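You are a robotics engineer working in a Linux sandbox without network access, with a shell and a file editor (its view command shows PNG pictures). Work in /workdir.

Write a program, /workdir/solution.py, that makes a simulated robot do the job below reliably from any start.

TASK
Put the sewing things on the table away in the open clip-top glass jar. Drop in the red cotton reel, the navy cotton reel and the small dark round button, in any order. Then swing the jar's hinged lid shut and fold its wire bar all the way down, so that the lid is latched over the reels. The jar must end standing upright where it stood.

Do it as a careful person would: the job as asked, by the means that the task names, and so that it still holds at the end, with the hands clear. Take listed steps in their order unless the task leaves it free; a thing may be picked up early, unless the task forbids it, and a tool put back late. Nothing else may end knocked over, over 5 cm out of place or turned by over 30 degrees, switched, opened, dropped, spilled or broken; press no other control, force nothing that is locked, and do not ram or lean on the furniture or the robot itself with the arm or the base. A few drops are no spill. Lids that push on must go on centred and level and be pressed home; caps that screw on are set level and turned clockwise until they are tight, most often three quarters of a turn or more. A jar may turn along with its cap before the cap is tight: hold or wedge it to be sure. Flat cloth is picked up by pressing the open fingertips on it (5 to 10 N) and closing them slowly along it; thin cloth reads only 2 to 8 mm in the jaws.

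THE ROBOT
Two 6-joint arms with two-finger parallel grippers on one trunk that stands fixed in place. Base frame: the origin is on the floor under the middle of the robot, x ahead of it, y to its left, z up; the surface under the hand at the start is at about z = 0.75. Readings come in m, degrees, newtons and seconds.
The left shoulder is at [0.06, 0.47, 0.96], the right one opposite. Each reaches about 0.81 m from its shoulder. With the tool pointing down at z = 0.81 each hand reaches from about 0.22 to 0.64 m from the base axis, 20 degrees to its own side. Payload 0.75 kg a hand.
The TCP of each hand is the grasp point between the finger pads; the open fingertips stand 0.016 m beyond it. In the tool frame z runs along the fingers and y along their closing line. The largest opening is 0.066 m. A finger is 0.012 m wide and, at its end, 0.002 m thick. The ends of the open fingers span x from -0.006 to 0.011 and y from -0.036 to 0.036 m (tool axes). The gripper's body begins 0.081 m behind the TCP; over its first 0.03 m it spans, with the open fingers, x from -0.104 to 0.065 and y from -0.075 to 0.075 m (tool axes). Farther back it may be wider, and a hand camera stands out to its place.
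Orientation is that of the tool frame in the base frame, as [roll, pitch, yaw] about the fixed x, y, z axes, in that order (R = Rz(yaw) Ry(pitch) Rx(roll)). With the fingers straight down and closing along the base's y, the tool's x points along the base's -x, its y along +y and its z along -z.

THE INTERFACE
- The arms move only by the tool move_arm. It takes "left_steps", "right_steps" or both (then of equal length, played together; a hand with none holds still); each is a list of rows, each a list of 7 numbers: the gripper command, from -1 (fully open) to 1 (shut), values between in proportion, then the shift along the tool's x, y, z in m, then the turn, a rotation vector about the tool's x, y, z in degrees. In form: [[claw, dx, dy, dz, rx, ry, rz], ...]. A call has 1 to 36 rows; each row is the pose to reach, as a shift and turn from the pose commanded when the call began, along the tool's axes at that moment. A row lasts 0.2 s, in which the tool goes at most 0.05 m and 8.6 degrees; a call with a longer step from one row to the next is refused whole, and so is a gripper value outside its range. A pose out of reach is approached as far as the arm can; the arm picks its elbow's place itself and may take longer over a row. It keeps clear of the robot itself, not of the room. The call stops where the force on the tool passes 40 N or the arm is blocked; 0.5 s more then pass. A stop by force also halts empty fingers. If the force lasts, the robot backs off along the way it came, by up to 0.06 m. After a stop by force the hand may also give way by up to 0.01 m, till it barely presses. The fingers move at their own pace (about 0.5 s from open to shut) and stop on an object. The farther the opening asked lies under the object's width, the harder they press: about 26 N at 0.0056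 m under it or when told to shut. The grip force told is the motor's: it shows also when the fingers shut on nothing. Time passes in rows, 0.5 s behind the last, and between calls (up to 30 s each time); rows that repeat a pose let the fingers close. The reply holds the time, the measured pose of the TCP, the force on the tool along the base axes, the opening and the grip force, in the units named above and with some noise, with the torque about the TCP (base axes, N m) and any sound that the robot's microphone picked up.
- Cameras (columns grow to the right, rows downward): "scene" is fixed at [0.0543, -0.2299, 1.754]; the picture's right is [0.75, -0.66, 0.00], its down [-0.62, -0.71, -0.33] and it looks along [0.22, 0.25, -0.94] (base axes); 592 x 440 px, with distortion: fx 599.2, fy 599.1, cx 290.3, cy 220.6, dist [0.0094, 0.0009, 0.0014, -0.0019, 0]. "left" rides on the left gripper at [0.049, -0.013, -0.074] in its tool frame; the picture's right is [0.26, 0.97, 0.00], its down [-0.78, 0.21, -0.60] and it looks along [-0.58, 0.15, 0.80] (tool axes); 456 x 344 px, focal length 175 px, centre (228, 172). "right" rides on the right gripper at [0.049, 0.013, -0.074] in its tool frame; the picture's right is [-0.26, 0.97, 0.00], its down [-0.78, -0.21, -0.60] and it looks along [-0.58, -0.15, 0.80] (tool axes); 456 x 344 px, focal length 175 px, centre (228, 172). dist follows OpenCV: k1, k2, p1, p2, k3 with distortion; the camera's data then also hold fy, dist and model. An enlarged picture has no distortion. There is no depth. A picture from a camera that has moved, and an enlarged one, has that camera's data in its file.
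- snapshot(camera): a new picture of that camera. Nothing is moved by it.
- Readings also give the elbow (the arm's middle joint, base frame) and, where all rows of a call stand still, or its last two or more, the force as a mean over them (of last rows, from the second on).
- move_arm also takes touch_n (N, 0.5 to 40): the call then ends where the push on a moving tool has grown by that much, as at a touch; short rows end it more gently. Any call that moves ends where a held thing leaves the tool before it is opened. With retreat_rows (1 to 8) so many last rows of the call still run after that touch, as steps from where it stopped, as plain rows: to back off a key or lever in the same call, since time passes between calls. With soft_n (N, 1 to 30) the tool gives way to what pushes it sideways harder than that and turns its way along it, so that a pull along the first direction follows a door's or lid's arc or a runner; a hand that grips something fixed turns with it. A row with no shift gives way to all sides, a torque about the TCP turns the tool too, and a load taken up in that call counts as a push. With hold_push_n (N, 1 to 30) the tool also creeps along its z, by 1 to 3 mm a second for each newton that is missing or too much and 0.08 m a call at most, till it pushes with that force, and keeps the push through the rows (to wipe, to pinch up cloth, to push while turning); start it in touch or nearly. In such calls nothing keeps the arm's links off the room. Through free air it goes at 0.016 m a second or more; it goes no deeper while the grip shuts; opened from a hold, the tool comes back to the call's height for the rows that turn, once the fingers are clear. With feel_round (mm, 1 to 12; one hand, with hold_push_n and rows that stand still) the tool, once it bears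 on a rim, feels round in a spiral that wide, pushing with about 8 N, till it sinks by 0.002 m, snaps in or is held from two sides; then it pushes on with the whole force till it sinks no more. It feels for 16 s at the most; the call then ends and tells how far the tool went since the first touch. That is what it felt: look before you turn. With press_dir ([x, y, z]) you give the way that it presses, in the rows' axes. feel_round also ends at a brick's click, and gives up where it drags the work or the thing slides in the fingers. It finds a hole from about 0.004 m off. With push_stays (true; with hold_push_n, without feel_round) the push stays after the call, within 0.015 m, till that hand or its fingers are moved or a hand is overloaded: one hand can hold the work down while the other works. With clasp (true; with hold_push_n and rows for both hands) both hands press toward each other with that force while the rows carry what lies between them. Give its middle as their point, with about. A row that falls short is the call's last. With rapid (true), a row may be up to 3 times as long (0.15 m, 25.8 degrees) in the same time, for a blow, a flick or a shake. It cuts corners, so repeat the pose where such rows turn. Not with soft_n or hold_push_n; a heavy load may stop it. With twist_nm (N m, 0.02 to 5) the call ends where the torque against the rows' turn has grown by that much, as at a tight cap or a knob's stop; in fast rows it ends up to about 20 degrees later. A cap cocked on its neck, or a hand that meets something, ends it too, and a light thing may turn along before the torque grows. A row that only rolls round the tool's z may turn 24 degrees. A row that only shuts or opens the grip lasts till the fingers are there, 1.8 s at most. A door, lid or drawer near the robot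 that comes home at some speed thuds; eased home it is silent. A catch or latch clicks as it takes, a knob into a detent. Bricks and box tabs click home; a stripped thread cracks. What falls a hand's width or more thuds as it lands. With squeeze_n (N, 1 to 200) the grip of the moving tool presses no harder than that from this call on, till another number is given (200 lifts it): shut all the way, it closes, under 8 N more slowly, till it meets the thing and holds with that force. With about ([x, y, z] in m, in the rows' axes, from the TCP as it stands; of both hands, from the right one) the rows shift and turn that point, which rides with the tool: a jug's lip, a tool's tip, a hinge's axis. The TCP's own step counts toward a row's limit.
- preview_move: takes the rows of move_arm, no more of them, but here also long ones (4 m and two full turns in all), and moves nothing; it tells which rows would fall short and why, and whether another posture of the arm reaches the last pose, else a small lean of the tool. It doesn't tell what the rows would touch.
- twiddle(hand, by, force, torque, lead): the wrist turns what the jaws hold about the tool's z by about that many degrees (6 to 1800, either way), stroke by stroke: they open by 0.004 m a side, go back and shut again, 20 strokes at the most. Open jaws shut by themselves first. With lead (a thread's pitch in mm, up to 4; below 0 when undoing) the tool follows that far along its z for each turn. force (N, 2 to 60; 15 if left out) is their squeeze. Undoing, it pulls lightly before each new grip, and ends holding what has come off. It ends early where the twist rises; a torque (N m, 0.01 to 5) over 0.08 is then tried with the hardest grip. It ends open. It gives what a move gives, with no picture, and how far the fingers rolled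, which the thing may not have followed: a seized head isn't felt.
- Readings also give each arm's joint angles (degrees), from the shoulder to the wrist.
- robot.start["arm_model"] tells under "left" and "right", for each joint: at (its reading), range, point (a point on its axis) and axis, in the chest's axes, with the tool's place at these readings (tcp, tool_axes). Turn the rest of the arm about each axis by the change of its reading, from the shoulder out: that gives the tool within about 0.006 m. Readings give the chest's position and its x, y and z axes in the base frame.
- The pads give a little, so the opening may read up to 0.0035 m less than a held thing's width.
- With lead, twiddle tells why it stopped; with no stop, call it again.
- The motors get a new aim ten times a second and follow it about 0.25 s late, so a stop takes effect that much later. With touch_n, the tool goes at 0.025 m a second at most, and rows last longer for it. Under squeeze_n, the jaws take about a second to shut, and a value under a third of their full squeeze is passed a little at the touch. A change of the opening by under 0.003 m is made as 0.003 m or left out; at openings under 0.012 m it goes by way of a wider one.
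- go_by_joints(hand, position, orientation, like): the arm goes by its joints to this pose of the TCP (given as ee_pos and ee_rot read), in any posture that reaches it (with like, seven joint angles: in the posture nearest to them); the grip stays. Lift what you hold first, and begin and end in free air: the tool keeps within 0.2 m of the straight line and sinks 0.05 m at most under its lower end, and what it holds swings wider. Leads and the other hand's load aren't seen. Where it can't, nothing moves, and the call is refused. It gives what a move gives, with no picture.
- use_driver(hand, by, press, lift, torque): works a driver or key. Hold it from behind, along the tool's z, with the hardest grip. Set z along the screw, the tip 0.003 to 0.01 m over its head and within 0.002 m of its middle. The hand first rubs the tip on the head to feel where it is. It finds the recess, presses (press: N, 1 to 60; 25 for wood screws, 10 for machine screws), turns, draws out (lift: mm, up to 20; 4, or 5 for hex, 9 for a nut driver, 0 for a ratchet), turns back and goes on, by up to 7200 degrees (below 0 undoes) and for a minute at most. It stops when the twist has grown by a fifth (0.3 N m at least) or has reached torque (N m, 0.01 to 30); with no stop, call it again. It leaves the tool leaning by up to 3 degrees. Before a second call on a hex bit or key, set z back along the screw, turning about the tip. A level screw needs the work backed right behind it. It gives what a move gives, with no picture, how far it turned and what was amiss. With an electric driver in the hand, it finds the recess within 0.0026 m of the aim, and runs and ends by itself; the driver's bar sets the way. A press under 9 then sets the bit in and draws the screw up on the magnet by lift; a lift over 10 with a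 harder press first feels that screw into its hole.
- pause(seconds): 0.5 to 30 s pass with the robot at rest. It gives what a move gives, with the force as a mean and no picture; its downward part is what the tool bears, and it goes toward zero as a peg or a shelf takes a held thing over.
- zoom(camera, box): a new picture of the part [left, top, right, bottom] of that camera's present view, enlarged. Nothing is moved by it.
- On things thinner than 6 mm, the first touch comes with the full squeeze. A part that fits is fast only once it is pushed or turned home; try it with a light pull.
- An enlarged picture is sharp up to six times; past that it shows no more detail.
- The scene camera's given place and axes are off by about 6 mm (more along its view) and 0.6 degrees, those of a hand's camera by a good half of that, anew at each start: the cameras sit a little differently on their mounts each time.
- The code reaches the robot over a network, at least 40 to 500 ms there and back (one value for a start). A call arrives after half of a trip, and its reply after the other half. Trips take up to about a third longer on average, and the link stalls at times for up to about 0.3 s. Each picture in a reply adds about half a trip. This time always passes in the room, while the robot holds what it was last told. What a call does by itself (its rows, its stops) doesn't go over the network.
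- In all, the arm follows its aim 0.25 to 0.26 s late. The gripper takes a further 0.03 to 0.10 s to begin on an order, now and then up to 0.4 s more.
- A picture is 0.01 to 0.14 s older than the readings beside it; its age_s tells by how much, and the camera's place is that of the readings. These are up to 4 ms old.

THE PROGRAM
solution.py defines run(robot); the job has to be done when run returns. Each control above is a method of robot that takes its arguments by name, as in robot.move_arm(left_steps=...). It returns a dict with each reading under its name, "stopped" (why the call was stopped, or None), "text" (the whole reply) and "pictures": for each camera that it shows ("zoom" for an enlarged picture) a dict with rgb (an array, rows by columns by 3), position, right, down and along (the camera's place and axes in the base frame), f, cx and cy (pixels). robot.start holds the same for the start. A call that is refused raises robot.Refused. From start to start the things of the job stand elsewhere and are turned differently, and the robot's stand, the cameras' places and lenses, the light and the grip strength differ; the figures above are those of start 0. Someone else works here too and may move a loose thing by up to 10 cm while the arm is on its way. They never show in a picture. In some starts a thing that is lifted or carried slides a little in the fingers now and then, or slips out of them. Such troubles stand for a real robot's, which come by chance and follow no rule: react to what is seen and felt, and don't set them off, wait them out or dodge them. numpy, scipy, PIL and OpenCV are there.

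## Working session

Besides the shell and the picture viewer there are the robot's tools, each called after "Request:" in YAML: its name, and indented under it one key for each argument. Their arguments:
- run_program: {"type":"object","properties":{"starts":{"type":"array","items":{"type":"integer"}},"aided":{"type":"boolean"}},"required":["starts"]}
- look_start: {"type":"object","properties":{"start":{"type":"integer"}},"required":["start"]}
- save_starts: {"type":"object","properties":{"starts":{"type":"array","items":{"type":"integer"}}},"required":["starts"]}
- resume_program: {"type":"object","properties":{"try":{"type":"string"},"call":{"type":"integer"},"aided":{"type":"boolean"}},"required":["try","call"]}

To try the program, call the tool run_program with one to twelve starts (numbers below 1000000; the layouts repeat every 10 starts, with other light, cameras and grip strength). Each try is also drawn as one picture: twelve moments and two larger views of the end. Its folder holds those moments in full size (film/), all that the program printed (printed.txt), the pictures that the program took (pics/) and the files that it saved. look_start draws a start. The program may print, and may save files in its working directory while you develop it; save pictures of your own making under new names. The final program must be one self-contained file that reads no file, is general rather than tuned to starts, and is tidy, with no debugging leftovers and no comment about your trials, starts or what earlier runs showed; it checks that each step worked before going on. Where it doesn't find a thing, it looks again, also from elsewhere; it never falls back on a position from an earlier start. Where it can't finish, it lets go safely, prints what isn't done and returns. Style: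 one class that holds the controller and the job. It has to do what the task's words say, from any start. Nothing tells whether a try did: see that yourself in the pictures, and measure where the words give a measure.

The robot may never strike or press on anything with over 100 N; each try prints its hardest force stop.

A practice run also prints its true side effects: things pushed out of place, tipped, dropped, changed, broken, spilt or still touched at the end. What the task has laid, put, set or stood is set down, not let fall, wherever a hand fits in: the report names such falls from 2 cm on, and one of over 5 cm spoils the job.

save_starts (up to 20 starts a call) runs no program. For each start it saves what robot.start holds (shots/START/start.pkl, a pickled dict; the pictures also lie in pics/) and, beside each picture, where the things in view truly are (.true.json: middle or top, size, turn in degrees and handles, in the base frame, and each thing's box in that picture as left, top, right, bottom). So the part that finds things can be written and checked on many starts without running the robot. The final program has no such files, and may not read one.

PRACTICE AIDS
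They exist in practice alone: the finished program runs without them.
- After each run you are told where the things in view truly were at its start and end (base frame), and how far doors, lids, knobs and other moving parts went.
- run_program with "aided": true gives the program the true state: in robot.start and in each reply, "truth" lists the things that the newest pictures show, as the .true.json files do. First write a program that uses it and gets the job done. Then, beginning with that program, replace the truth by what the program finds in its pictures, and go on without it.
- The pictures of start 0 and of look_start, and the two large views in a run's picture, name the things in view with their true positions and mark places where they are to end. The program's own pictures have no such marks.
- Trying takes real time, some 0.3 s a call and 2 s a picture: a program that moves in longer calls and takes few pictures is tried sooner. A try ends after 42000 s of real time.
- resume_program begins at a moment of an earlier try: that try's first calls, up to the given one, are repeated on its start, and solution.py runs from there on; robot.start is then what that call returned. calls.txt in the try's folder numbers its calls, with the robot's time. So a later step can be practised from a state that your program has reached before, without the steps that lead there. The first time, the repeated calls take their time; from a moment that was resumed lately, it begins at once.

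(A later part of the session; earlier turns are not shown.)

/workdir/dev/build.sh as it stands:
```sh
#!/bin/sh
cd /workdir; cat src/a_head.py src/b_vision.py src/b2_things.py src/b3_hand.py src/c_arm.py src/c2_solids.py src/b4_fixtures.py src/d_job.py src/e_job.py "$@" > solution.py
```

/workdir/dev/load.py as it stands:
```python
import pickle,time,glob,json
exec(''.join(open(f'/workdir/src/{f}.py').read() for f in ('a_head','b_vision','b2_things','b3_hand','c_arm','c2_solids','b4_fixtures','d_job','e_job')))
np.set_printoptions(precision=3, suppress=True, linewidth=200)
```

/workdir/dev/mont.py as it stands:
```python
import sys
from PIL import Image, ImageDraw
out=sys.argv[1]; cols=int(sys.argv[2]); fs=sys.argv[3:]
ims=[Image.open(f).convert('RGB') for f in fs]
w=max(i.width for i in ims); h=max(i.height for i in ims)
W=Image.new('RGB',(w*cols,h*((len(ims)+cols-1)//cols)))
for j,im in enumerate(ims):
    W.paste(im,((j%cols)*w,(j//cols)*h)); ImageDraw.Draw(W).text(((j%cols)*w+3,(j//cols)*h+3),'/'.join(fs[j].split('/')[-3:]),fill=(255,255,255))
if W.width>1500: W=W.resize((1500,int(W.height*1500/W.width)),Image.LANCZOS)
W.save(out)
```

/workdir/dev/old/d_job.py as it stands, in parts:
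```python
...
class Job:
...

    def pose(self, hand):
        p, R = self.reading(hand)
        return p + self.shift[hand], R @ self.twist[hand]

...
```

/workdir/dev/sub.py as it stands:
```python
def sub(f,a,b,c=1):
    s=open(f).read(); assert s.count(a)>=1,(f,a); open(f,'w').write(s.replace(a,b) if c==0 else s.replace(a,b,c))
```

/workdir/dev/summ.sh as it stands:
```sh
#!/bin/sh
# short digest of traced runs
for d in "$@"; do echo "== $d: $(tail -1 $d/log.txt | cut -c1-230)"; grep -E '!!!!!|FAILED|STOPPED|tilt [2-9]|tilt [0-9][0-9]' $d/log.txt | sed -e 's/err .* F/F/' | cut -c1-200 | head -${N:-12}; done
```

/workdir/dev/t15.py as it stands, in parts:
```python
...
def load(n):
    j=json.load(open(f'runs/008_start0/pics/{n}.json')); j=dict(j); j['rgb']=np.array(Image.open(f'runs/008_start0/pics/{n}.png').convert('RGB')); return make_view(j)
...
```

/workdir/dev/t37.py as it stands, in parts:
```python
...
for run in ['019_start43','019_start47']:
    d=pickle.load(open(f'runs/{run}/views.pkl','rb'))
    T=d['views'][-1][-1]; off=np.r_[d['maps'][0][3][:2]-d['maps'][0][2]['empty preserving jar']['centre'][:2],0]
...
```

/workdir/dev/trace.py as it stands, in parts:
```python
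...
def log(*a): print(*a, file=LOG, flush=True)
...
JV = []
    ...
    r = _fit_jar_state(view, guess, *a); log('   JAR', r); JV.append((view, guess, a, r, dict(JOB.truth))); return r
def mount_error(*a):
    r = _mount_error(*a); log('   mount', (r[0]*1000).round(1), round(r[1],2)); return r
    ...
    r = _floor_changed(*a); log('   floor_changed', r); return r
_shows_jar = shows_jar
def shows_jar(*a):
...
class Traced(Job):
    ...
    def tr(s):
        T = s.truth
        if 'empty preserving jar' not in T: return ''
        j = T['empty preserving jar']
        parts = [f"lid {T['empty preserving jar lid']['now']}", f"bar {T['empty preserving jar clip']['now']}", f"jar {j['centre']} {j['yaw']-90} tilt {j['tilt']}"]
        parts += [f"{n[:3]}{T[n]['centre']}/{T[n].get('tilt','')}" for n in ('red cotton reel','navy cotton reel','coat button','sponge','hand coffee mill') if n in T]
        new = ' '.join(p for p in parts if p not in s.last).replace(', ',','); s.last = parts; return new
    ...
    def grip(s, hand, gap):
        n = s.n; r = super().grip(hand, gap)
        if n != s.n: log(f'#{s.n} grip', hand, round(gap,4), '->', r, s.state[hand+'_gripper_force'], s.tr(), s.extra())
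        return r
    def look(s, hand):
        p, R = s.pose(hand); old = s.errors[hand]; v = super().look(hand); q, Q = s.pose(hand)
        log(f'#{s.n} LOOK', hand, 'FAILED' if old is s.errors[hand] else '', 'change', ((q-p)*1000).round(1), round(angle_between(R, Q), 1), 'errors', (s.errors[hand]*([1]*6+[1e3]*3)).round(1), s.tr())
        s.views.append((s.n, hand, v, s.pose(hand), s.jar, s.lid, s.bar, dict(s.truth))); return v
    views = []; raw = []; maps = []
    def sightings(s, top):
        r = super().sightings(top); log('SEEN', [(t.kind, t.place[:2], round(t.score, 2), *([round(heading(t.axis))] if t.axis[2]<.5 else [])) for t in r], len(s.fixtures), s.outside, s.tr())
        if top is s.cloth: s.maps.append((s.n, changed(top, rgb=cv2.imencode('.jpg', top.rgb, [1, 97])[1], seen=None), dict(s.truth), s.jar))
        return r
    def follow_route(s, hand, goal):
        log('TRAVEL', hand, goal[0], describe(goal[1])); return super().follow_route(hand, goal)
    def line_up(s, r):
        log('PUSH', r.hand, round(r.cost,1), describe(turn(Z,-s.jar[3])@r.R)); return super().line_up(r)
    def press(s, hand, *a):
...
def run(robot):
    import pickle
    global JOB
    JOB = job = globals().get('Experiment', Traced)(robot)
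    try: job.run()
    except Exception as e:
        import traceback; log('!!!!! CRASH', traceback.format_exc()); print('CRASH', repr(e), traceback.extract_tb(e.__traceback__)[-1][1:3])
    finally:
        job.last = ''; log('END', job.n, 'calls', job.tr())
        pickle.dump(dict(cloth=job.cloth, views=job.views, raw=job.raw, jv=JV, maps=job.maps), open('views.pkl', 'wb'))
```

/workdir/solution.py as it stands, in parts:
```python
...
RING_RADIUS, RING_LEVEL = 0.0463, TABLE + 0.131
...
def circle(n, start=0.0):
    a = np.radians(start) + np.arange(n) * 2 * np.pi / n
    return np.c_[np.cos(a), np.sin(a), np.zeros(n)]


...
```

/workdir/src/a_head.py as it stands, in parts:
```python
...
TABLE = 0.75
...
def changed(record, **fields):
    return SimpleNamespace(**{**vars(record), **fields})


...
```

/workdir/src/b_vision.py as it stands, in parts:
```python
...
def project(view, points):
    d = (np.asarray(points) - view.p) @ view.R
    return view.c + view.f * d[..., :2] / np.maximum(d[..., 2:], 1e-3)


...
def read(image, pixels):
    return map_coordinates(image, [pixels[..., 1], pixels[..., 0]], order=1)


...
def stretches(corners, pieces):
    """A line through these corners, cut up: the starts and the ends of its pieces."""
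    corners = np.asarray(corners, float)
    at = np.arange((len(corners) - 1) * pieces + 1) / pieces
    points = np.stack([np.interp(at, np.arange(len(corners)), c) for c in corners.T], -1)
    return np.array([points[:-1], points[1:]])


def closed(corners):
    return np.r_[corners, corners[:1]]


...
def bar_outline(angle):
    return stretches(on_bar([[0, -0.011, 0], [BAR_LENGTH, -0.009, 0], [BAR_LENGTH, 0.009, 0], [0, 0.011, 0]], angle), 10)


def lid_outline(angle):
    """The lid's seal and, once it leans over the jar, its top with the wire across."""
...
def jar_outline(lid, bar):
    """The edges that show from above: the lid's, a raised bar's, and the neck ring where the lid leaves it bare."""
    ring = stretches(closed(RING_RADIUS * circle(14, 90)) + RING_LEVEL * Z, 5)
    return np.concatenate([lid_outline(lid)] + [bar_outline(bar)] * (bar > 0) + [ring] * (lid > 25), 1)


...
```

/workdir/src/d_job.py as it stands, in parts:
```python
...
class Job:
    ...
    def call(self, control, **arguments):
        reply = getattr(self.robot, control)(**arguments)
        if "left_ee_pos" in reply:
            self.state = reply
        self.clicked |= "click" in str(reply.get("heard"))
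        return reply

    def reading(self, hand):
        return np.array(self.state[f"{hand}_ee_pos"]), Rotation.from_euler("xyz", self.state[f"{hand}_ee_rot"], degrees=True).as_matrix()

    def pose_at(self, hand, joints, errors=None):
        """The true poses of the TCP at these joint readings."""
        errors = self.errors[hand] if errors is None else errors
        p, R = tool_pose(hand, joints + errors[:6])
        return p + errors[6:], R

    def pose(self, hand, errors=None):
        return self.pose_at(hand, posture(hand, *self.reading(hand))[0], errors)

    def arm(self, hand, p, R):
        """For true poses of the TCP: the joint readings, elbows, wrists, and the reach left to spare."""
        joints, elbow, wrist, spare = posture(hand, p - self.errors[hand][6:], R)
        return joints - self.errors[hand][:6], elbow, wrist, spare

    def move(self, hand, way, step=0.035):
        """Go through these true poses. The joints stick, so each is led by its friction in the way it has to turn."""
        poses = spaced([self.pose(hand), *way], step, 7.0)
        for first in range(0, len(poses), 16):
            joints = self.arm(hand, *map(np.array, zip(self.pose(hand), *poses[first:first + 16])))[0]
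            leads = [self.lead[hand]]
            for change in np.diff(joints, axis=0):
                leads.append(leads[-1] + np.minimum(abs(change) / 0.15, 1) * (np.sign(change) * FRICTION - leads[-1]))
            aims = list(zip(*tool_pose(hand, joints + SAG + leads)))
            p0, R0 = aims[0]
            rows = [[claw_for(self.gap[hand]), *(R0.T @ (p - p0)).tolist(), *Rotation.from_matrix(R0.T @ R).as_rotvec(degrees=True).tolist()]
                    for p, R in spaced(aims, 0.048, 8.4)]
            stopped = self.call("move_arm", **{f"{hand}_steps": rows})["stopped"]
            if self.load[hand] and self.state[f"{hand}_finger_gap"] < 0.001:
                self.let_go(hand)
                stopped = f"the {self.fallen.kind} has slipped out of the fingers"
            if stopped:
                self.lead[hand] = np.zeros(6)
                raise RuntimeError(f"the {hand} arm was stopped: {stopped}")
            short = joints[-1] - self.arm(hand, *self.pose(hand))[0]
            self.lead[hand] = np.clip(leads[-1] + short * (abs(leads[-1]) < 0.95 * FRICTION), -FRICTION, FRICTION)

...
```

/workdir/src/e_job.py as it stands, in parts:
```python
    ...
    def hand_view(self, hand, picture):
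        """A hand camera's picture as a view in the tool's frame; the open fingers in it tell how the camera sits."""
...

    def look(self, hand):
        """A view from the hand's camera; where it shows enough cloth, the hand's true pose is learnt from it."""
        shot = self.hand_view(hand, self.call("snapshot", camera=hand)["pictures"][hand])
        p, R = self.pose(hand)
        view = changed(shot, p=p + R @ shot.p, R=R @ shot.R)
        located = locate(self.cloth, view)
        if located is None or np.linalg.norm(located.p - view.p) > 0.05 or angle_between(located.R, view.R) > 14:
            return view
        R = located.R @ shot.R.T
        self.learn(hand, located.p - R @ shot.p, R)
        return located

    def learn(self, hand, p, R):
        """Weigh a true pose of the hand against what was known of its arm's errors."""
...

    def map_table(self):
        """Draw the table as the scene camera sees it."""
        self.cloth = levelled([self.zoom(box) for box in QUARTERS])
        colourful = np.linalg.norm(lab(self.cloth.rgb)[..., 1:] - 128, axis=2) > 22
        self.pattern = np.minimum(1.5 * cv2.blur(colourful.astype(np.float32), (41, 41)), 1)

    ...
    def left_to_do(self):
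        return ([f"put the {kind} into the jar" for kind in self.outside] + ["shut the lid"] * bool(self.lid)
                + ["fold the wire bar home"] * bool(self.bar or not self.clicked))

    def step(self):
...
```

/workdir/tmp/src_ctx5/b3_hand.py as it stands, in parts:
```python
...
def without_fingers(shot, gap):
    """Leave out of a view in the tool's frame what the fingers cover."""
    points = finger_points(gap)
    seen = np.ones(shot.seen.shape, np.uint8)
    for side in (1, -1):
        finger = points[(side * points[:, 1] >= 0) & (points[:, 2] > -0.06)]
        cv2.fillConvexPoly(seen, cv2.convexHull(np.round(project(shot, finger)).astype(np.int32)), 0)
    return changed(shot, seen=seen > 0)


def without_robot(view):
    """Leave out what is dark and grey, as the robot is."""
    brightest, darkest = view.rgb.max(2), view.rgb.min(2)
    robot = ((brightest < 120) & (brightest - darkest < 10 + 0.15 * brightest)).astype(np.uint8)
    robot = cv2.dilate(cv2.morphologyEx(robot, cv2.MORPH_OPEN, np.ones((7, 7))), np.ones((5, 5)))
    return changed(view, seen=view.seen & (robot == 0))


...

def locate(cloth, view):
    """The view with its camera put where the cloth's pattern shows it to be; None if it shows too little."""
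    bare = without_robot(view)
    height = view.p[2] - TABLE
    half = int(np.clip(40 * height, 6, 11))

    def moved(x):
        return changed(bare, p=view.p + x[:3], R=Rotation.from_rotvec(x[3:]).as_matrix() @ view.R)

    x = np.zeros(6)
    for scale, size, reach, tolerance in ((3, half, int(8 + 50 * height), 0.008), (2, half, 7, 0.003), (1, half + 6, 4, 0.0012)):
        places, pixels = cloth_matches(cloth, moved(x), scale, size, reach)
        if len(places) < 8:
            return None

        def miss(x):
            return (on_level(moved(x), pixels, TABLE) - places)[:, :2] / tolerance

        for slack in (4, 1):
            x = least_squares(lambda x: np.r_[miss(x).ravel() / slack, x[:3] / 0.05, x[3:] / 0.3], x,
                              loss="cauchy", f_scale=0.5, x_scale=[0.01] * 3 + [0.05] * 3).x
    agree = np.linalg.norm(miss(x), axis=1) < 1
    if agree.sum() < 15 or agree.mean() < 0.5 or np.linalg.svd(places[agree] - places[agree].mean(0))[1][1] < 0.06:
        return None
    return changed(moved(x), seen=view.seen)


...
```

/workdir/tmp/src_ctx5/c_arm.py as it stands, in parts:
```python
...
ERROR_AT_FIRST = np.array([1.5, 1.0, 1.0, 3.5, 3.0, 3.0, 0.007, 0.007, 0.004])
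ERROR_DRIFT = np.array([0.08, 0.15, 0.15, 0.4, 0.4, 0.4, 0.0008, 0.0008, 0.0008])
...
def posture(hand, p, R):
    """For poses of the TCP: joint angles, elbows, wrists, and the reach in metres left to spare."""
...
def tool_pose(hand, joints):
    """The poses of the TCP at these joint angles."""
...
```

```bash
cd /workdir && python - <<'E'
exec(open('dev/sub.py').read())
V,D,J,S='src/b_vision.py','src/d_job.py','src/e_job.py','src/c2_solids.py'
sub(V,'''    ring = stretches(closed(RING_RADIUS * circle(14, 90)) + RING_LEVEL * Z, 5)
    return np.concatenate([lid_outline(lid)] + [bar_outline(bar)] * (bar > 0) + [ring] * (lid > 25), 1)
''','''    parts = [lid_outline(lid)]
    if bar:
        parts.append(bar_outline(bar))
    if lid > 25:
        parts.append(stretches(closed(RING_RADIUS * circle(14, 90)) + RING_LEVEL * Z, 5))
    return np.concatenate(parts, 1)
''')
sub(J,'''        return ([f"put the {kind} into the jar" for kind in self.outside] + ["shut the lid"] * bool(self.lid)
                + ["fold the wire bar home"] * bool(self.bar or not self.clicked))
''','''        left = [f"put the {kind} into the jar" for kind in self.outside]
        if self.lid:
            left.append("shut the lid")
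        if self.bar or not self.clicked:
            left.append("fold the wire bar home")
        return left
''')
E
python dev/t41.py | tail -16; dev/build.sh dev/trace.py; python -c "import ast;ast.parse(open('solution.py').read())"
```

```text
013 t3 -0.0 109.9 exp 115.0 0.0 | [1. 0. 2.] 0 0 [np.float64(0.52), np.float64(0.26), np.float64(0.47)]
014 21 -0.0 109.9 exp 115.0 0.0 | [ 1. -1.  1.] 0 0 [np.float64(0.55), np.float64(0.28)]
016 30 7.3 109.2 exp 0.0 110.0 | [1. 0. 1.] 0 110 [np.float64(0.45), np.float64(0.29), np.float64(0.53), np.float64(0.57)]
016 30 7.3 109.2 exp 115.0 0.0 | [ 3.  1. -1.] 0 110 [np.float64(0.5), np.float64(0.3), np.float64(0.31), np.float64(0.54)]
016 31 115.0 53.7 exp 115.0 110.0 | [ 1.  1. -0.] 115 110 [np.float64(0.29), np.float64(0.4)]
016 31 115.0 53.7 exp 0.0 0.0 | [ 1.  1. -0.] 115 110 [np.float64(0.29), np.float64(0.5)]
016 32 93.6 110.0 exp 0.0 110.0 | [ 0. -0. -0.] 115 110 [np.float64(0.36), np.float64(0.42)]
016 32 40.3 109.9 exp 0.0 110.0 | [-2. -3.  0.] 35 110 [np.float64(0.27), np.float64(0.28), np.float64(0.28), np.float64(0.37), np.float64(0.34)]
016 32 40.3 109.9 exp 115.0 0.0 | [-2. -3. -1.] 35 0 [np.float64(0.33), np.float64(0.2), np.float64(0.33), np.float64(0.37), np.float64(0.31)]
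016 32 8.4 109.9 exp 0.0 110.0 | [-0. -1.  0.] 0 110 [np.float64(0.61), np.float64(0.35)]
016 32 8.4 109.9 exp 115.0 0.0 | [-0. -1.  0.] 0 110 [np.float64(0.61), np.float64(0.3)]
016 34 69.2 110.0 exp 115.0 0.0 | None [np.float64(0.18), np.float64(0.22), np.float64(0.24), np.float64(0.26)]
016 35 -0.0 59.8 exp 0.0 110.0 | [ 0. -1. -2.] 0 110 [np.float64(0.52), np.float64(0.24)]
016 35 -0.0 59.8 exp 115.0 0.0 | [ 0. -1.  0.] 0 110 [np.float64(0.58), np.float64(0.21)]
144 0.23705851203865475 [0.33  0.395 0.48  0.54 ]
```

Request:
run_program:
  starts: [34,50,51]
  aided: true

```text
start 34: the program ran to its end; ended at 401 s after 233 calls; force stops 0; side effects: none; picture: runs/020_start34/film.png
truly, at the start (base frame, m): red cotton reel middle [0.213, 0.151, 0.767], turned 43.0 degrees; empty preserving jar middle [0.374, -0.011, 0.82], turned 54.0 degrees; navy cotton reel middle [0.409, -0.224, 0.767], turned 48.0 degrees; coat button middle [0.242, 0.067, 0.752], turned 150.0 degrees; empty preserving jar lid middle [0.31, 0.035, 0.932], turned to 115.0 degrees (shut 0.0, open 115.0); empty preserving jar clip middle [0.431, -0.052, 0.888], turned to 110.0 degrees (shut 0.0, open 110.0); coffee mill crank middle [0.6, 0.157, 0.944], turned to -0.0 degrees (shut 0.0, open 360.0); sponge middle [0.43, 0.3, 0.766]; hand coffee mill middle [0.6, 0.1, 0.833], turned 0.0 degrees
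truly, at the end (base frame, m): empty preserving jar middle [0.374, -0.011, 0.82], turned 54.0 degrees; empty preserving jar lid middle [0.374, -0.011, 0.899], turned to -0.0 degrees (shut 0.0, open 115.0); empty preserving jar clip middle [0.417, -0.043, 0.858], turned to 0.2 degrees (shut 0.0, open 110.0); sponge middle [0.43, 0.3, 0.766]
truly, parts that move: empty preserving jar lid turns from 0 (shut) to 115 (open) degrees: 115 at the start, -0 to 115 on the way, -0 at the end; empty preserving jar clip turns from 0 (shut) to 110 (open) degrees: 110 at the start, 0.2 to 110 on the way, 0.2 at the end; coffee mill crank turns from 0 (shut) to 360 (open) degrees: -0 at the start, -0 to -0 on the way, -0 at the end; nutcracker lever turns from 0 (shut) to 85 (open) degrees: 85 at the start, 85 to 85 on the way, 85 at the end

start 50: the program ran to its end; ended at 426 s after 259 calls; force stops 0; side effects: none; picture: runs/020_start50/film.png
truly, at the start (base frame, m): red cotton reel middle [0.404, 0.036, 0.767], turned 158.0 degrees; empty preserving jar middle [0.277, -0.022, 0.82], turned -139.0 degrees; navy cotton reel middle [0.412, -0.271, 0.767], turned -37.0 degrees; coat button middle [0.356, -0.221, 0.752], turned -113.0 degrees; empty preserving jar lid middle [0.328, -0.082, 0.932], turned to 115.0 degrees (shut 0.0, open 115.0); empty preserving jar clip middle [0.231, 0.032, 0.888], turned to 110.0 degrees (shut 0.0, open 110.0); coffee mill crank middle [0.6, 0.107, 0.944], turned to -0.0 degrees (shut 0.0, open 360.0); sponge middle [0.43, 0.25, 0.766]; hand coffee mill middle [0.6, 0.05, 0.833], turned 0.0 degrees; coffee mill drawer middle [0.6, 0.025, 0.792], turned 0.0 degrees
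truly, at the end (base frame, m): red cotton reel middle [0.262, -0.014, 0.776], turned 170.0 degrees; empty preserving jar middle [0.277, -0.022, 0.82], turned -139.0 degrees; navy cotton reel middle [0.299, -0.024, 0.776], turned -91.0 degrees; coat button middle [0.274, -0.026, 0.757], turned 172.0 degrees; empty preserving jar lid middle [0.277, -0.022, 0.899], turned to -0.0 degrees (shut 0.0, open 115.0); empty preserving jar clip middle [0.242, 0.018, 0.858], turned to 0.2 degrees (shut 0.0, open 110.0); sponge middle [0.43, 0.25, 0.766]
truly, parts that move: empty preserving jar lid turns from 0 (shut) to 115 (open) degrees: 115 at the start, -0 to 115 on the way, -0 at the end; empty preserving jar clip turns from 0 (shut) to 110 (open) degrees: 110 at the start, 0.2 to 110 on the way, 0.2 at the end; coffee mill crank turns from 0 (shut) to 360 (open) degrees: -0 at the start, -0 to -0 on the way, -0 at the end; nutcracker lever turns from 0 (shut) to 85 (open) degrees: 85 at the start, 85 to 85 on the way, 85 at the end
Setback: the reel isn't where it was seen.
Setback: the jar isn't where it was seen.

start 51: the program ran to its end; ended at 390 s after 246 calls; force stops 0; side effects: none; picture: runs/020_start51/film.png
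truly, at the start (base frame, m): red cotton reel middle [0.451, 0.134, 0.767], turned 7.0 degrees; empty preserving jar middle [0.362, 0.001, 0.82], turned 36.0 degrees; navy cotton reel middle [0.441, -0.121, 0.767], turned -107.0 degrees; coat button middle [0.256, -0.166, 0.752], turned -126.0 degrees; empty preserving jar lid middle [0.316, 0.065, 0.932], turned to 115.0 degrees (shut 0.0, open 115.0); empty preserving jar clip middle [0.404, -0.056, 0.888], turned to 110.0 degrees (shut 0.0, open 110.0); coffee mill crank middle [0.65, 0.157, 0.944], turned to -0.0 degrees (shut 0.0, open 360.0); sponge middle [0.48, 0.3, 0.766]
truly, at the end (base frame, m): red cotton reel middle [0.36, -0.027, 0.772], turned 178.0 degrees; empty preserving jar middle [0.361, 0.001, 0.82], turned 38.0 degrees; navy cotton reel middle [0.363, 0.021, 0.776], turned 21.0 degrees; empty preserving jar lid middle [0.361, 0.001, 0.899], turned to -0.0 degrees (shut 0.0, open 115.0); empty preserving jar clip middle [0.394, -0.042, 0.858], turned to 0.2 degrees (shut 0.0, open 110.0); sponge middle [0.48, 0.3, 0.766]
truly, parts that move: empty preserving jar lid turns from 0 (shut) to 115 (open) degrees: 115 at the start, -0 to 115 on the way, -0 at the end; empty preserving jar clip turns from 0 (shut) to 110 (open) degrees: 110 at the start, 0.2 to 110 on the way, 0.2 at the end; coffee mill crank turns from 0 (shut) to 360 (open) degrees: -0 at the start, -0 to -0 on the way, -0 at the end; nutcracker lever turns from 0 (shut) to 85 (open) degrees: 85 at the start, 85 to 85 on the way, 85 at the end
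Setback: the reel isn't where it was seen.
```

```bash
cd /workdir; dev/summ.sh runs/020*; grep -E "pressed|shows_jar" runs/020*/log.txt | cut -c10- | tr '\n' ' '; echo; grep -B8 -A8 "shows_jar False" runs/020_start50/log.txt | cut -c1-200; sed -n '/fold_bar/,$p' runs/020_start34/log.txt | cut -c1-200 | tail -28
```

```text
== runs/020_start34: END 233 calls lid -0.0 bar 0.2 jar [0.374,-0.011,0.82] -36.0 tilt 0 red[0.377,-0.021,0.772]/0 nav[0.376,0.007,0.772]/0 coa[0.374,-0.013,0.791]/0 spo[0.43,0.3,0.766]/ han[0.6,0.1,0.833]/0
#20 LOOK left FAILED change [0. 0. 0.] 0.0 errors [-0.4  0.4 -0.7 -1.2  0.8  2.5  4.4 -3.   1.8] 
#26 LOOK right FAILED change [0. 0. 0.] 0.0 errors [-1.2 -0.6 -0.1  2.9 -0.1  0.9 -6.5 -7.8 -1.4] 
#28 LOOK right FAILED change [0. 0. 0.] 0.0 errors [-1.2 -0.6 -0.1  2.9 -0.1  0.9 -6.5 -7.8 -1.4] 
#55 LOOK right FAILED change [0. 0. 0.] 0.0 errors [ -0.9  -0.7   1.    2.6  -1.5   1.6  -6.9 -12.5   1.7] nav[0.377,-0.013,0.966]/16
== runs/020_start50: END 259 calls lid -0.0 bar 0.2 jar [0.277,-0.022,0.82] -229.0 tilt 0 red[0.262,-0.014,0.776]/27 nav[0.299,-0.024,0.776]/48 coa[0.274,-0.026,0.757]/0 spo[0.43,0.25,0.766]/ han[0.6,0.05,0.833]/0
!!!!! reach_for the reel isn't where it was seen
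!!!!! deliver the jar isn't where it was seen
#167 LOOK left FAILED change [0. 0. 0.] 0.0 errors [  1.5   0.2   3.1  -0.4   0.4   2.7   8.3 -16.2  -1.7] 
== runs/020_start51: END 246 calls lid -0.0 bar 0.2 jar [0.361,0.001,0.82] -52.0 tilt 0 red[0.36,-0.027,0.772]/180 nav[0.363,0.021,0.776]/22 coa[0.367,0.004,0.757]/180 spo[0.48,0.3,0.766]/ han[0.65,0.1,0.833]/0
#47 LOOK right FAILED change [0. 0. 0.] 0.0 errors [ 0.4 -0.  -0.9  2.  -2.9 -3.  -5.2 -2.6 -0.1] 
!!!!! reach_for the reel isn't where it was seen
start34/log.txt:   shows_jar True start34/log.txt:   shows_jar True start34/log.txt:   pressed: tip z 0.7555 start34/log.txt:   shows_jar True start34/log.txt:   shows_jar True start34/log.txt:   pressed: tip z 0.9091 start34/log.txt:   shows_jar True start50/log.txt:   pressed: tip z 0.7512 start50/log.txt:   shows_jar True start50/log.txt:   shows_jar True start50/log.txt:   shows_jar False start50/log.txt:   shows_jar False start50/log.txt:   shows_jar True start50/log.txt:   pressed: tip z 0.9078 start50/log.txt:   shows_jar True start51/log.txt:   pressed: tip z 0.7528 start51/log.txt:   shows_jar True start51/log.txt:   shows_jar True start51/log.txt:   shows_jar True start51/log.txt:   shows_jar True start51/log.txt:   pressed: tip z 0.91 start51/log.txt:   shows_jar True 
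#150 t256 mv l1 [0.4074 0.0392 0.8047] err [ 1.4 -0.2  2.4] 0.4 F 13 gap 0.0226 red[0.404,0.04,0.799]/0 
#151 t257 mv l1 [0.4098 0.0422 0.8295] err [-0.4  0.3 -1.5] 0.2 F 10 gap 0.0226 red[0.405,0.043,0.82]/0 
#152 t259 mv l1 [0.4122 0.0451 0.8544] err [ 0.2 -0.4 -0.3] 0.4 F 9 gap 0.0226 red[0.408,0.045,0.846]/0 
===== deliver #152 left
TRAVEL left [ 0.2813 -0.0174  0.9747] [lean 10 to -106 yaw 60]
#153 t261 mv l2 [0.4161 0.0505 0.9036] err [ 0.7 -0.5 -0.8] 0.4 F 9 gap 0.0226 red[0.413,0.05,0.894]/0 
#154 t262 mv l5 [ 0.2813 -0.0174  0.9747] err [2.4 0.8 4.2] 0.4 F 26 gap 0.0226 red[0.279,-0.018,0.972]/3 
#155 LOOK left  change [ 10.7   0.7 -22.9] 2.5 errors [  1.5   0.2   3.1  -0.4   0.4   2.7   8.3 -16.2  -1.7] red[0.278,-0.017,0.971]/3
   shows_jar False
!!!!! deliver the jar isn't where it was seen
===== review #155
TRAVEL left [0.3  0.45 1.1 ] [lean 0 to 0 yaw -45]
#158 t274 mv l42 [0.3  0.45 1.1 ] err [-0.4  0.4  1.6] 0.4 F 15 gap 0.0226 red[0.298,0.463,1.113]/11 
   fit_jar [  0.2768  -0.0279   0.     127.8312] d [-1.6 -3.   0.  -2.4] support 0.30
   fit_jar [  0.2785  -0.0249   0.     130.2115] d [ 0.1  0.   0.  -0. ] support 0.62
   JAR (array([  0.2785,  -0.0249,   0.    , 130.2115]), 115.0, np.float64(110.0))
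SEEN [] 8 ['reel'] red[0.297,0.464,1.113]/11
===== deliver #163 left
TRAVEL left [ 0.2813 -0.0174  0.9747] [lean 10 to -106 yaw 60]
#166 t290 mv l42 [ 0.2813 -0.0174  0.9747] err [ 0.  -1.6 -0.5] 0.2 F 22 gap 0.0226 red[0.266,-0.02,0.991]/9 
#167 LOOK left FAILED change [0. 0. 0.] 0.0 errors [  1.5   0.2   3.1  -0.4   0.4   2.7   8.3 -16.2  -1.7] 
   shows_jar False
#168 t292 mv l1 [ 0.2809 -0.0199  0.9571] err [-0.7 -0.5  0.6] 0.3 F 8 gap 0.0226 red[0.265,-0.023,0.975]/9 
#169 t293 mv l1 [ 0.2805 -0.0208  0.94  ] err [-1.1 -0.2 -0.7] 0.4 F 8 gap 0.0226 red[0.265,-0.024,0.957]/9 
#170 t295 mv l1 [ 0.2801 -0.0217  0.9229] err [1.2 0.2 0.6] 0.3 F 8 gap 0.0226 red[0.267,-0.025,0.941]/9 
#171 LOOK left  change [-8.1 -4.1 21.5] 2.3 errors [  1.1  -1.2   2.3  -1.8   0.8   3.1   6.5 -14.1   2.8] red[0.267,-0.025,0.94]/9
#172 t297 mv l1 [ 0.2753 -0.0251  0.9283] err [-0.4  1.6 -2.2] 0.3 F 7 gap 0.0226 red[0.269,-0.024,0.922]/8 
#173 t298 mv l1 [ 0.2773 -0.0246  0.9117] err [0.1 0.2 1.1] 0.3 F 13 gap 0.0226 red[0.271,-0.024,0.908]/8 
#174 t300 mv l1 [ 0.2794 -0.0241  0.895 ] err [ 0.4  0.5 -0.5] 0.4 F 7 gap 0.0226 red[0.274,-0.024,0.889]/7 
#175 grip left 0.0346 -> 0.0346 0.1 red[0.259,-0.014,0.776]/34 HEARD:thud
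#208 t371 mv r1 [ 0.4463 -0.082   0.9179] err [-0.3  0.   2.4] 0.5 F 8 gap 0.0  
#209 LOOK right  change [ 0.5 -0.1 -0.4] 0.0 errors [ -1.2  -0.7   0.9   3.1  -1.5   1.   -7.  -12.2   1.5] 
#210 t374 mv r1 [ 0.4461 -0.0817  0.9142] err [0.  0.3 1.4] 0.1 F 6 gap 0.0  
#211 t375 mv r1 [ 0.4456 -0.0815  0.9086] err [-0.6  0.4  0.8] 0.3 F 7 gap 0.0  
#212 t376 mv r1 [ 0.4452 -0.0812  0.9029] err [ 1.  -1.4 -2.5] 0.1 F 15 gap 0.0 bar 94.0 
#213 t377 mv r1 [ 0.4465 -0.0821  0.8979] err [-0.7 -0.2  0.6] 0.3 F 11 gap 0.0 bar 89.8 
#214 t378 mv r1 [ 0.4471 -0.0826  0.8927] err [0.6 0.5 1. ] 0.3 F 6 gap 0.0 bar 83.2 
#215 t379 mv r1 [ 0.447  -0.0825  0.8874] err [ 0.3  0.3 -0.2] 0.1 F 4 gap 0.0 bar 72.7 
#216 t380 mv r1 [ 0.4462 -0.0819  0.8822] err [-0.7 -0.3 -0.7] 0.2 F 8 gap 0.0 bar 63.4 
#217 t381 mv r1 [ 0.4448 -0.0809  0.8772] err [-1.1 -0.3 -1.1] 0.5 F 17 gap 0.0 bar 53.1 
#218 t382 mv r1 [ 0.4428 -0.0794  0.8726] err [0.7 1.2 2.5] 0.2 F 6 gap 0.0 bar 6.8 
#219 t383 mv r1 [ 0.4402 -0.0774  0.8684] err [ 0.2 -0.3  0.3] 0.3 F 6 gap 0.0  
#220 t384 mv r1 [ 0.4376 -0.0755  0.8649] err [ 0.5 -0.4 -0.2] 0.5 F 7 gap 0.0  
#221 t385 mv r1 [ 0.4354 -0.0739  0.8616] err [-0.4  0.  -1.1] 0.3 F 8 gap 0.0  
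#222 t386 mv r1 [ 0.4327 -0.0719  0.8587] err [-0.1  0.9  0.2] 0.2 F 21 gap 0.0  
#223 t387 mv r1 [ 0.4297 -0.0697  0.856 ] err [ 0.3 -0.2  0.5] 0.2 F 20 gap 0.0 bar 0.2 HEARD:click
===== review #223
#224 t389 mv r1 [ 0.4452 -0.0828  0.8565] err [-0.9  0.4 -0.4] 0.2 F 21 gap 0.0  
#225 t390 mv r1 [ 0.4605 -0.0957  0.8565] err [0.6 0.2 0. ] 0.3 F 21 gap 0.0  
#226 t392 mv r1 [ 0.4757 -0.1086  0.8565] err [-0.5 -0.1 -1. ] 0.3 F 21 gap 0.0  
TRAVEL right [ 0.3  -0.45  1.1 ] [lean 0 to 0 yaw 45]
#228 t398 mv r22 [ 0.3  -0.45  1.1 ] err [-1.2 -0.3  3.2] 0.5 F 13 gap 0.0  
   fit_jar [  0.372   -0.0211   0.     323.638 ] d [-0.3 -0.1  0.   0.2] support 0.63
   fit_jar [  0.3679  -0.0216   0.     320.1603] d [-4.5 -0.6  0.  -3.3] support 0.28
   fit_jar [  0.3725  -0.0212   0.     323.9887] d [ 0.2 -0.1  0.   0.6] support 0.64
   JAR (array([  0.372 ,  -0.0211,   0.    , 323.638 ]), 0.0, np.float64(0.0))
SEEN [] 8 [] 
END 233 calls lid -0.0 bar 0.2 jar [0.374,-0.011,0.82] -36.0 tilt 0 red[0.377,-0.021,0.772]/0 nav[0.376,0.007,0.772]/0 coa[0.374,-0.013,0.791]/0 spo[0.43,0.3,0.766]/ han[0.6,0.1,0.833]/0
```

```bash
cd /workdir && cat > dev/t43.py <<'E'
exec(open('dev/load.py').read())
import re
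tiles=[]
for run in sorted(glob.glob('runs/01[34]*')+glob.glob('runs/02*')):
    seen={'left':0,'right':0}
    for l in open(f'{run}/log.txt'):
        m=re.match(r'#(\d+) LOOK (\w+) (FAILED)? change \[(.*?)\] (\S+)',l)
        if m:
            ch=np.array(m[4].split(),float); seen[m[2]]+=not m[3]
            if np.linalg.norm(ch)>6 and seen[m[2]]>1: print(run[5:],m[1],m[2],ch,m[5])
E
python dev/t43.py; python dev/mont.py tmp/m.png 3 runs/020_start50/pics/155_left.png runs/020_start50/pics/167_left.png runs/020_start50/pics/171_left.png runs/020_start34/pics/055_right.png runs/020_start51/pics/047_right.png runs/020_start34/pics/020_left.png
```

```text
013_start6 35 left [-3.7  3.9 -3.7] 0.5
013_start6 56 left [ 7.3  0.8 -2.4] 0.9
014_start20 145 left [-2.6  5.6  1.7] 0.6
020_start50 155 left [ 10.7   0.7 -22.9] 2.5
020_start50 171 left [-8.1 -4.1 21.5] 2.3
020_start50 229 left [-1.2 -1.1  6.5] 1.6
020_start51 160 left [-4.1 -4.9 -1.8] 0.6Traceback (most recent call last):
  File "/workdir/dev/mont.py", line 4, in <module>
    ims=[Image.open(f).convert('RGB') for f in fs]
         ~~~~~~~~~~^^^
    fp = builtins.open(filename, "rb")
FileNotFoundError: [Errno 2] No such file or directory: 'runs/020_start50/pics/155_left.png'
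```

View /workdir/tmp/m.png

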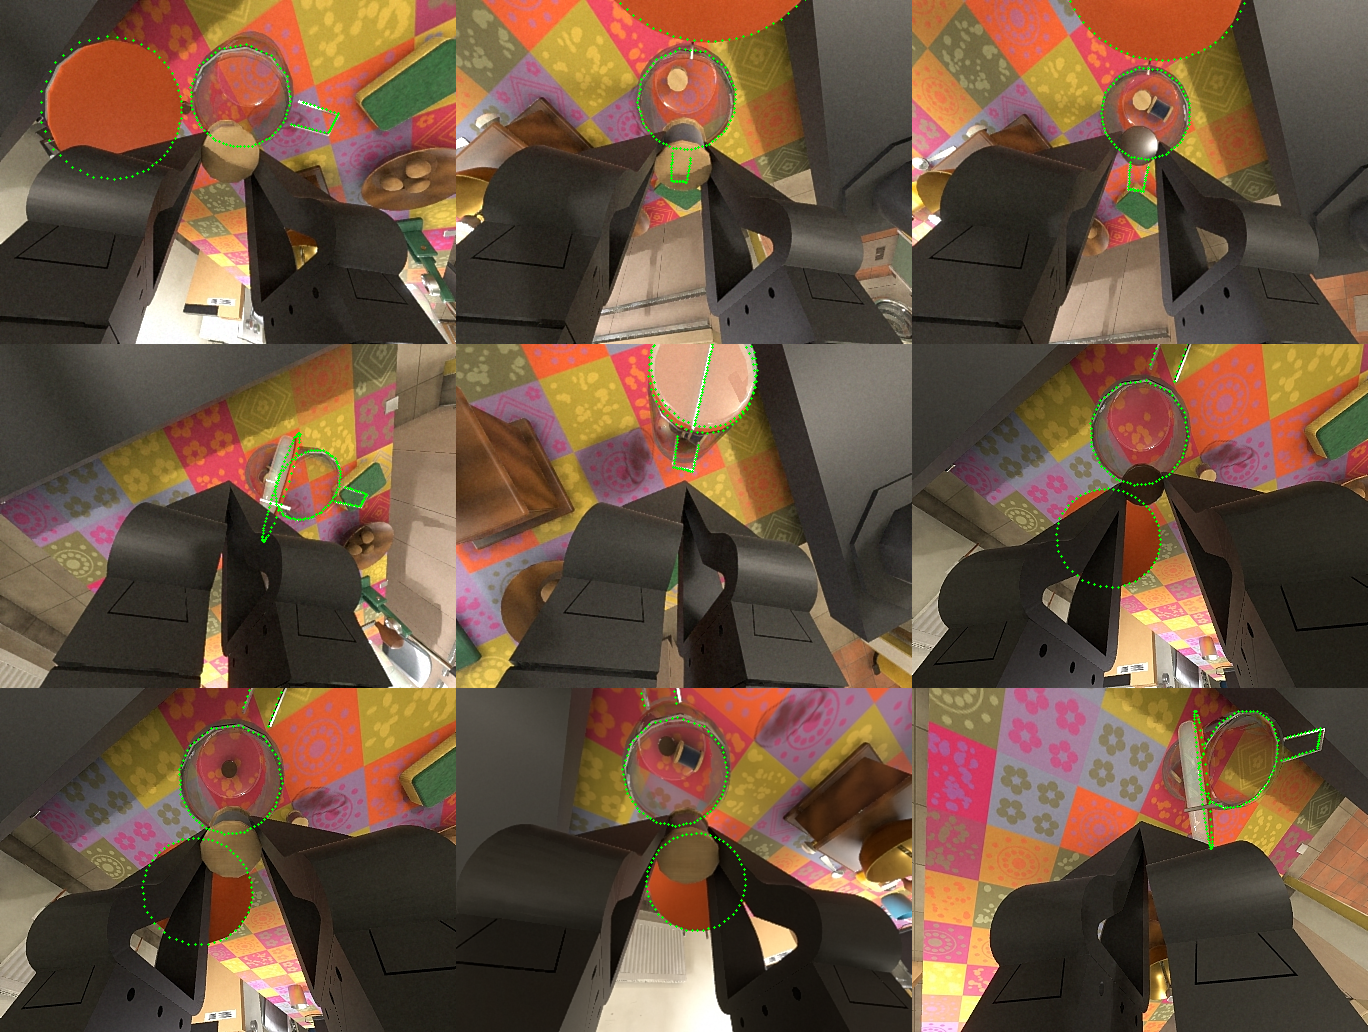

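```bash
cd /workdir && cat > dev/t44.py <<'E'
exec(open('dev/load.py').read())
_cm=cloth_matches
def cloth_matches(*a):
    r=_cm(*a); M.append(r); return r
tiles=[]
for run,ns in (('020_start50',(155,167,171,229)),('020_start34',(55,20)),('020_start51',(47,160)),('014_start20',(145,))):
    d=pickle.load(open(f'runs/{run}/views.pkl','rb'))
    for n,hand,v,pose,jar,lid,bar,T in d['views']:
        if n in ns:
            M=[]; r=locate(d['cloth'],v); im=v.rgb.copy(); im[~without_robot(v).seen]//=3
            for p in M[-1][1]: cv2.circle(im,tuple(np.round(p).astype(int).tolist()),2,(0,255,0),-1)
            cv2.putText(im,f'{run} {n} {[len(m[0]) for m in M]} {r and ((r.p-v.p)*1e3).round()}',(3,338),0,.45,(255,255,255)); tiles.append(im)
cv2.imwrite('tmp/m.png',np.vstack([np.hstack(tiles[i:i+3]) for i in range(0,9,3)])[...,::-1])
E
python dev/t44.py
```

```text
(no output)
```

View /workdir/tmp/m.png

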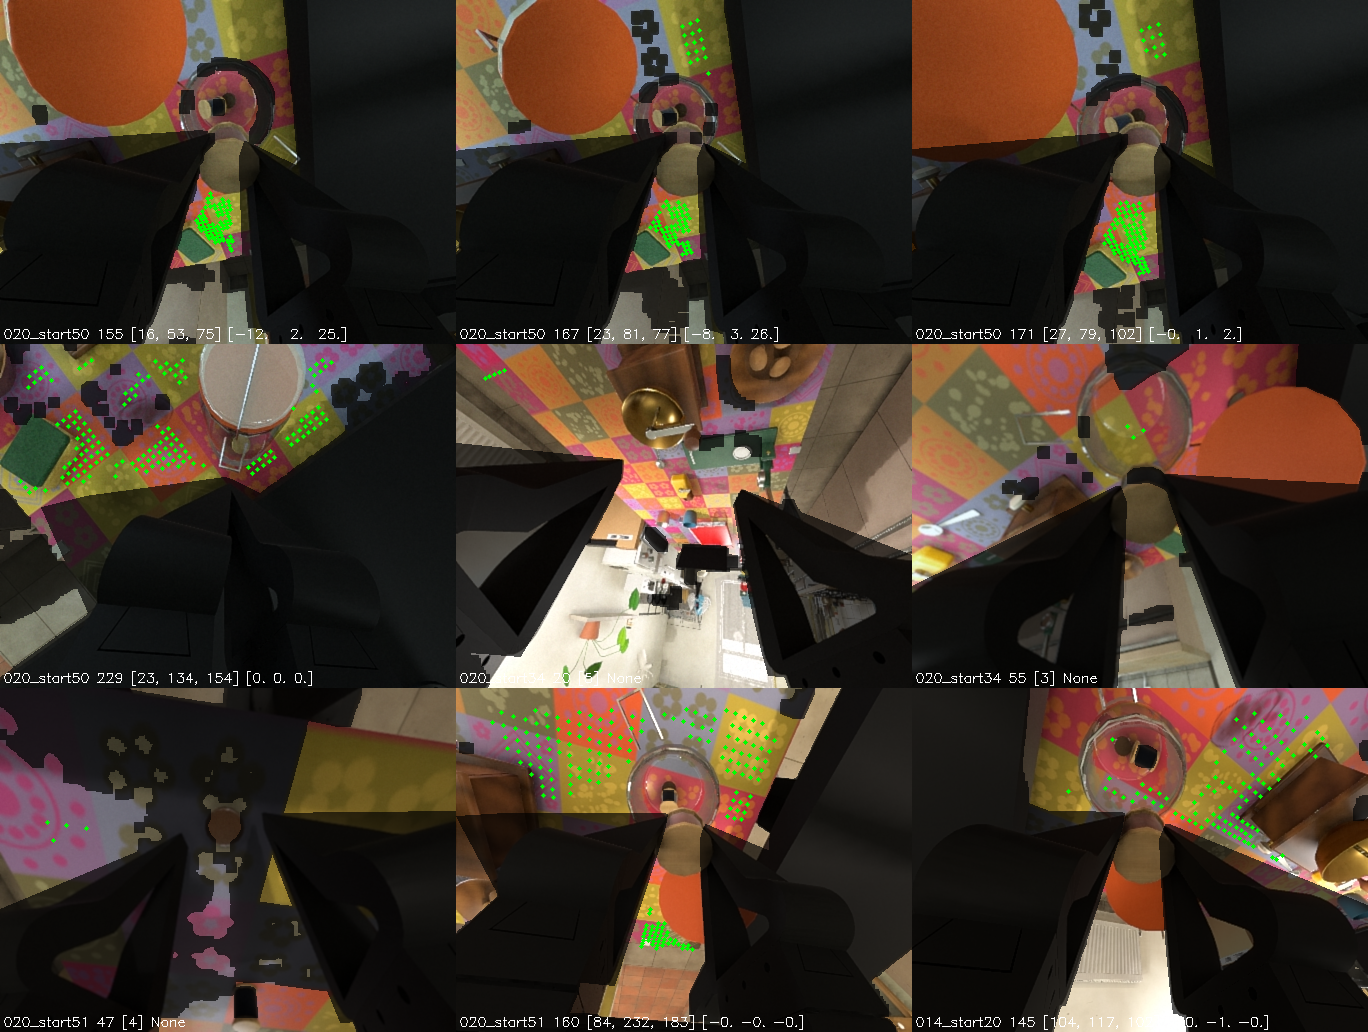

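```bash
cd /workdir && python - <<'E'
exec(open('dev/sub.py').read())
H,D,J='src/b3_hand.py','src/d_job.py','src/e_job.py'
s=open(H).read()
a=s.index('def without_robot(view):'); b=s.index('def cloth_matches(')
s=s[:a]+s[b:]
a=s.index('def locate(cloth, view):'); b=s.index('def mount_error(')
s=s[:a]+'''def locate(cloth, camera, known, doubt):
    """Weigh what a hand's picture shows of the cloth against the known errors of its arm and their covariance.

    camera gives the view at any errors. Returns both anew, or as they were if the picture shows too little.
    """
    trust = np.linalg.cholesky(np.linalg.inv(doubt)).T
    height = camera(known).p[2] - TABLE
    half = int(np.clip(40 * height, 6, 11))
    errors = known
    for scale, size, reach, blur in ((3, half, int(8 + 50 * height), 0.004), (2, half, 7, 0.0015), (1, half + 6, 4, 0.0005)):
        view = camera(errors)
        places, pixels = cloth_matches(cloth, view, scale, size, reach)
        spread = np.hypot(0.3, blur * view.f / np.linalg.norm(places - view.p, axis=1, keepdims=True))

        def miss(errors):
            return (project(camera(errors), places) - pixels) / spread

        def costs(errors, slack):
            misses = miss(errors).ravel() / slack
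            return np.r_[0.5 * np.sign(misses) * np.sqrt(np.log1p(misses ** 2)), trust @ (errors - known)]

        for slack in (4, 1):
            fit = least_squares(costs, errors, x_scale=ERROR_DRIFT, ftol=1e-4, args=(slack,))
            errors = fit.x
    agree = np.linalg.norm(miss(errors), axis=1) < 2
    if agree.sum() < max(15, len(agree) / 2):
        return known, doubt
    return errors, np.linalg.inv(fit.jac.T @ fit.jac)


'''+s[b:]
s=s.replace('''    return changed(shot, seen=seen > 0)
''','''    return changed(shot, seen=cv2.erode(seen, np.ones((7, 7))) > 0)
''')
open(H,'w').write(s)
s=open(J).read()
a=s.index('    def look(self, hand):'); b=s.index('    def map_table(self):')
s=s[:a]+'''    def look(self, hand):
        """A view from the hand's camera; the cloth in it tells where the hand truly is."""
        shot = self.hand_view(hand, self.call("snapshot", camera=hand)["pictures"][hand])
        joints = self.joints(hand)

        def camera(errors):
            p, R = self.pose_at(hand, joints, errors)
            return changed(shot, p=p + R @ shot.p, R=R @ shot.R)

        self.errors[hand], self.doubt[hand] = locate(self.cloth, camera, self.errors[hand], self.doubt[hand] + np.diag(ERROR_DRIFT ** 2))
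        return camera(self.errors[hand])

'''+s[b:]
open(J,'w').write(s)
sub(D,'''    def pose(self, hand, errors=None):
        return self.pose_at(hand, posture(hand, *self.reading(hand))[0], errors)
''','''    def pose(self, hand):
        return self.pose_at(hand, self.joints(hand))
''')
sub(D,'''    def pose_at(self, hand, joints, errors=None):''','''    def joints(self, hand):
        return posture(hand, *self.reading(hand))[0]

    def pose_at(self, hand, joints, errors=None):''')
sub(D,'''joints[-1] - self.arm(hand, *self.pose(hand))[0]''','''joints[-1] - self.joints(hand)''')
T='dev/trace.py'
sub(T,'''        s.views.append(''','''        s.looks.append((s.n, hand, s.rep['pictures'][hand], {k: v for k, v in s.state.items() if k not in ('pictures', 'truth')}, len(s.cloths) - 1, s.jar, s.lid, s.bar))
        s.views.append(''')
sub(T,'''    views = []; raw = []; maps = []
''','''    views = []; raw = []; maps = []; looks = []; cloths = []
    def map_table(s):
        super().map_table(); s.cloths.append(changed(s.cloth, rgb=cv2.imencode('.png', s.cloth.rgb)[1], seen=np.packbits(s.cloth.seen)))
''')
sub(T,'jv=JV, maps=job.maps)','jv=JV, maps=job.maps, looks=job.looks, cloths=job.cloths, shots=job.finger_shots)')
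sub(T,"""'errors', (s.errors[hand]*([1]*6+[1e3]*3)).round(1), s.tr())""","""'errors', (s.errors[hand]*([1]*6+[1e3]*3)).round(1), 'matches', NM[-3:], s.tr())""")
sub(T,"_shows_jar = shows_jar","""_cm = cloth_matches; NM = []
def cloth_matches(*a):
    r = _cm(*a); NM.append(len(r[0])); return r
_shows_jar = shows_jar""")
E
cat > dev/t45.py <<'E'
# quick check of new locate on stored views: treat the stored located pose as reading, perturb, relocate
exec(open('dev/load.py').read())
_cm=cloth_matches
def cloth_matches(*a):
    r=_cm(*a); M.append(len(r[0])); return r
rng=np.random.default_rng(0)
for run,ns in (('020_start50',(16,155,167,171,229)),('020_start34',(55,20)),('020_start51',(47,160)),('014_start20',(145,))):
    d=pickle.load(open(f'runs/{run}/views.pkl','rb'))
    for n,hand,v,pose,jar,lid,bar,T in d['views']:
        if n in ns:
            M=[]; p,R=pose; shot=changed(v,p=R.T@(v.p-p),R=R.T@v.R); q=posture(hand,p,R)[0]
            def camera(e):
                p,R=tool_pose(hand,q+e[:6]); return changed(shot,p=p+e[6:]+R@shot.p,R=R@shot.R)
            for sig in (ERROR_DRIFT*2,ERROR_AT_FIRST):
                k=rng.normal(size=9)*sig; t0=time.time(); e,C=locate(d['cloth'],camera,k,np.diag(sig**2))
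                print(run,n,M[-3:],'before',((camera(k).p-v.p)*1e3).round(),'after',((camera(e).p-v.p)*1e3).round(1),'FAILED' if e is k else '',round(time.time()-t0,1))
E
python dev/t45.py
```

```text
020_start50 16 [242, 228, 159] before [ 3.  1. -2.] after [ 0.4  0.7 -0.5]  1.7
020_start50 16 [138, 228, 158] before [-24. -26.   6.] after [-0.2  0.2 -0.3]  1.7
020_start50 155 [72, 95, 47] before [ 5.  0. -5.] after [ 1.7 -0.7 -1.5]  1.0
020_start50 155 [57, 87, 65] before [-15.  -7.   8.] after [-11.8   2.1  26. ]  1.0
020_start50 167 [95, 83, 54] before [ 3.  1. -1.] after [-1.5 -0.   2.6]  1.0
020_start50 167 [4, 7, 3] before [ -7.  15. -31.] after [ -7.3  14.9 -30.9] FAILED 0.9
020_start50 171 [88, 112, 86] before [-0. -4.  1.] after [-1.2 -0.2  0.9]  0.9
020_start50 171 [43, 108, 86] before [-18.  10.  -7.] after [-1.8  0.9  1.5]  0.9
020_start50 229 [173, 224, 184] before [-1.  5. -2.] after [-0.   0.2 -0.2]  1.2
020_start50 229 [167, 218, 189] before [-1. -7.  9.] after [ 0.1 -0.6  0.2]  1.2
020_start34 20 [12, 34, 65] before [ 1. -3. -5.] after [ 1.4 -1.8 -4.2]  0.4
020_start34 20 [10, 0, 0] before [-11. -22.  -6.] after [-11.3 -22.2  -5.7] FAILED 0.5
020_start34 55 [11, 32, 52] before [ 4. -2.  2.] after [ 2.4 -0.9 -0.5]  0.8
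020_start34 55 [11, 34, 53] before [-28.   2. -14.] after [ 0.1 -0.9 -0.4]  0.8
020_start51 47 [100, 313, 412] before [ 5.  2. -1.] after [-0.5  0.5  0.3]  0.8
020_start51 47 [46, 291, 410] before [ -3. -20. -10.] after [-0.5  0.5  0.2]  0.8
020_start51 160 [103, 197, 154] before [ 0. -2.  4.] after [-0.1  0.2  0. ]  1.1
020_start51 160 [109, 200, 154] before [-17.  -1.   8.] after [-0.4  0.  -0.1]  1.1
014_start20 145 [110, 125, 84] before [ 0.  2. -0.] after [ 0.5  0.2 -0. ]  1.3
014_start20 145 [110, 116, 85] before [ 10. -15. -11.] after [-0.2 -2.9 -0.7]  1.2
```

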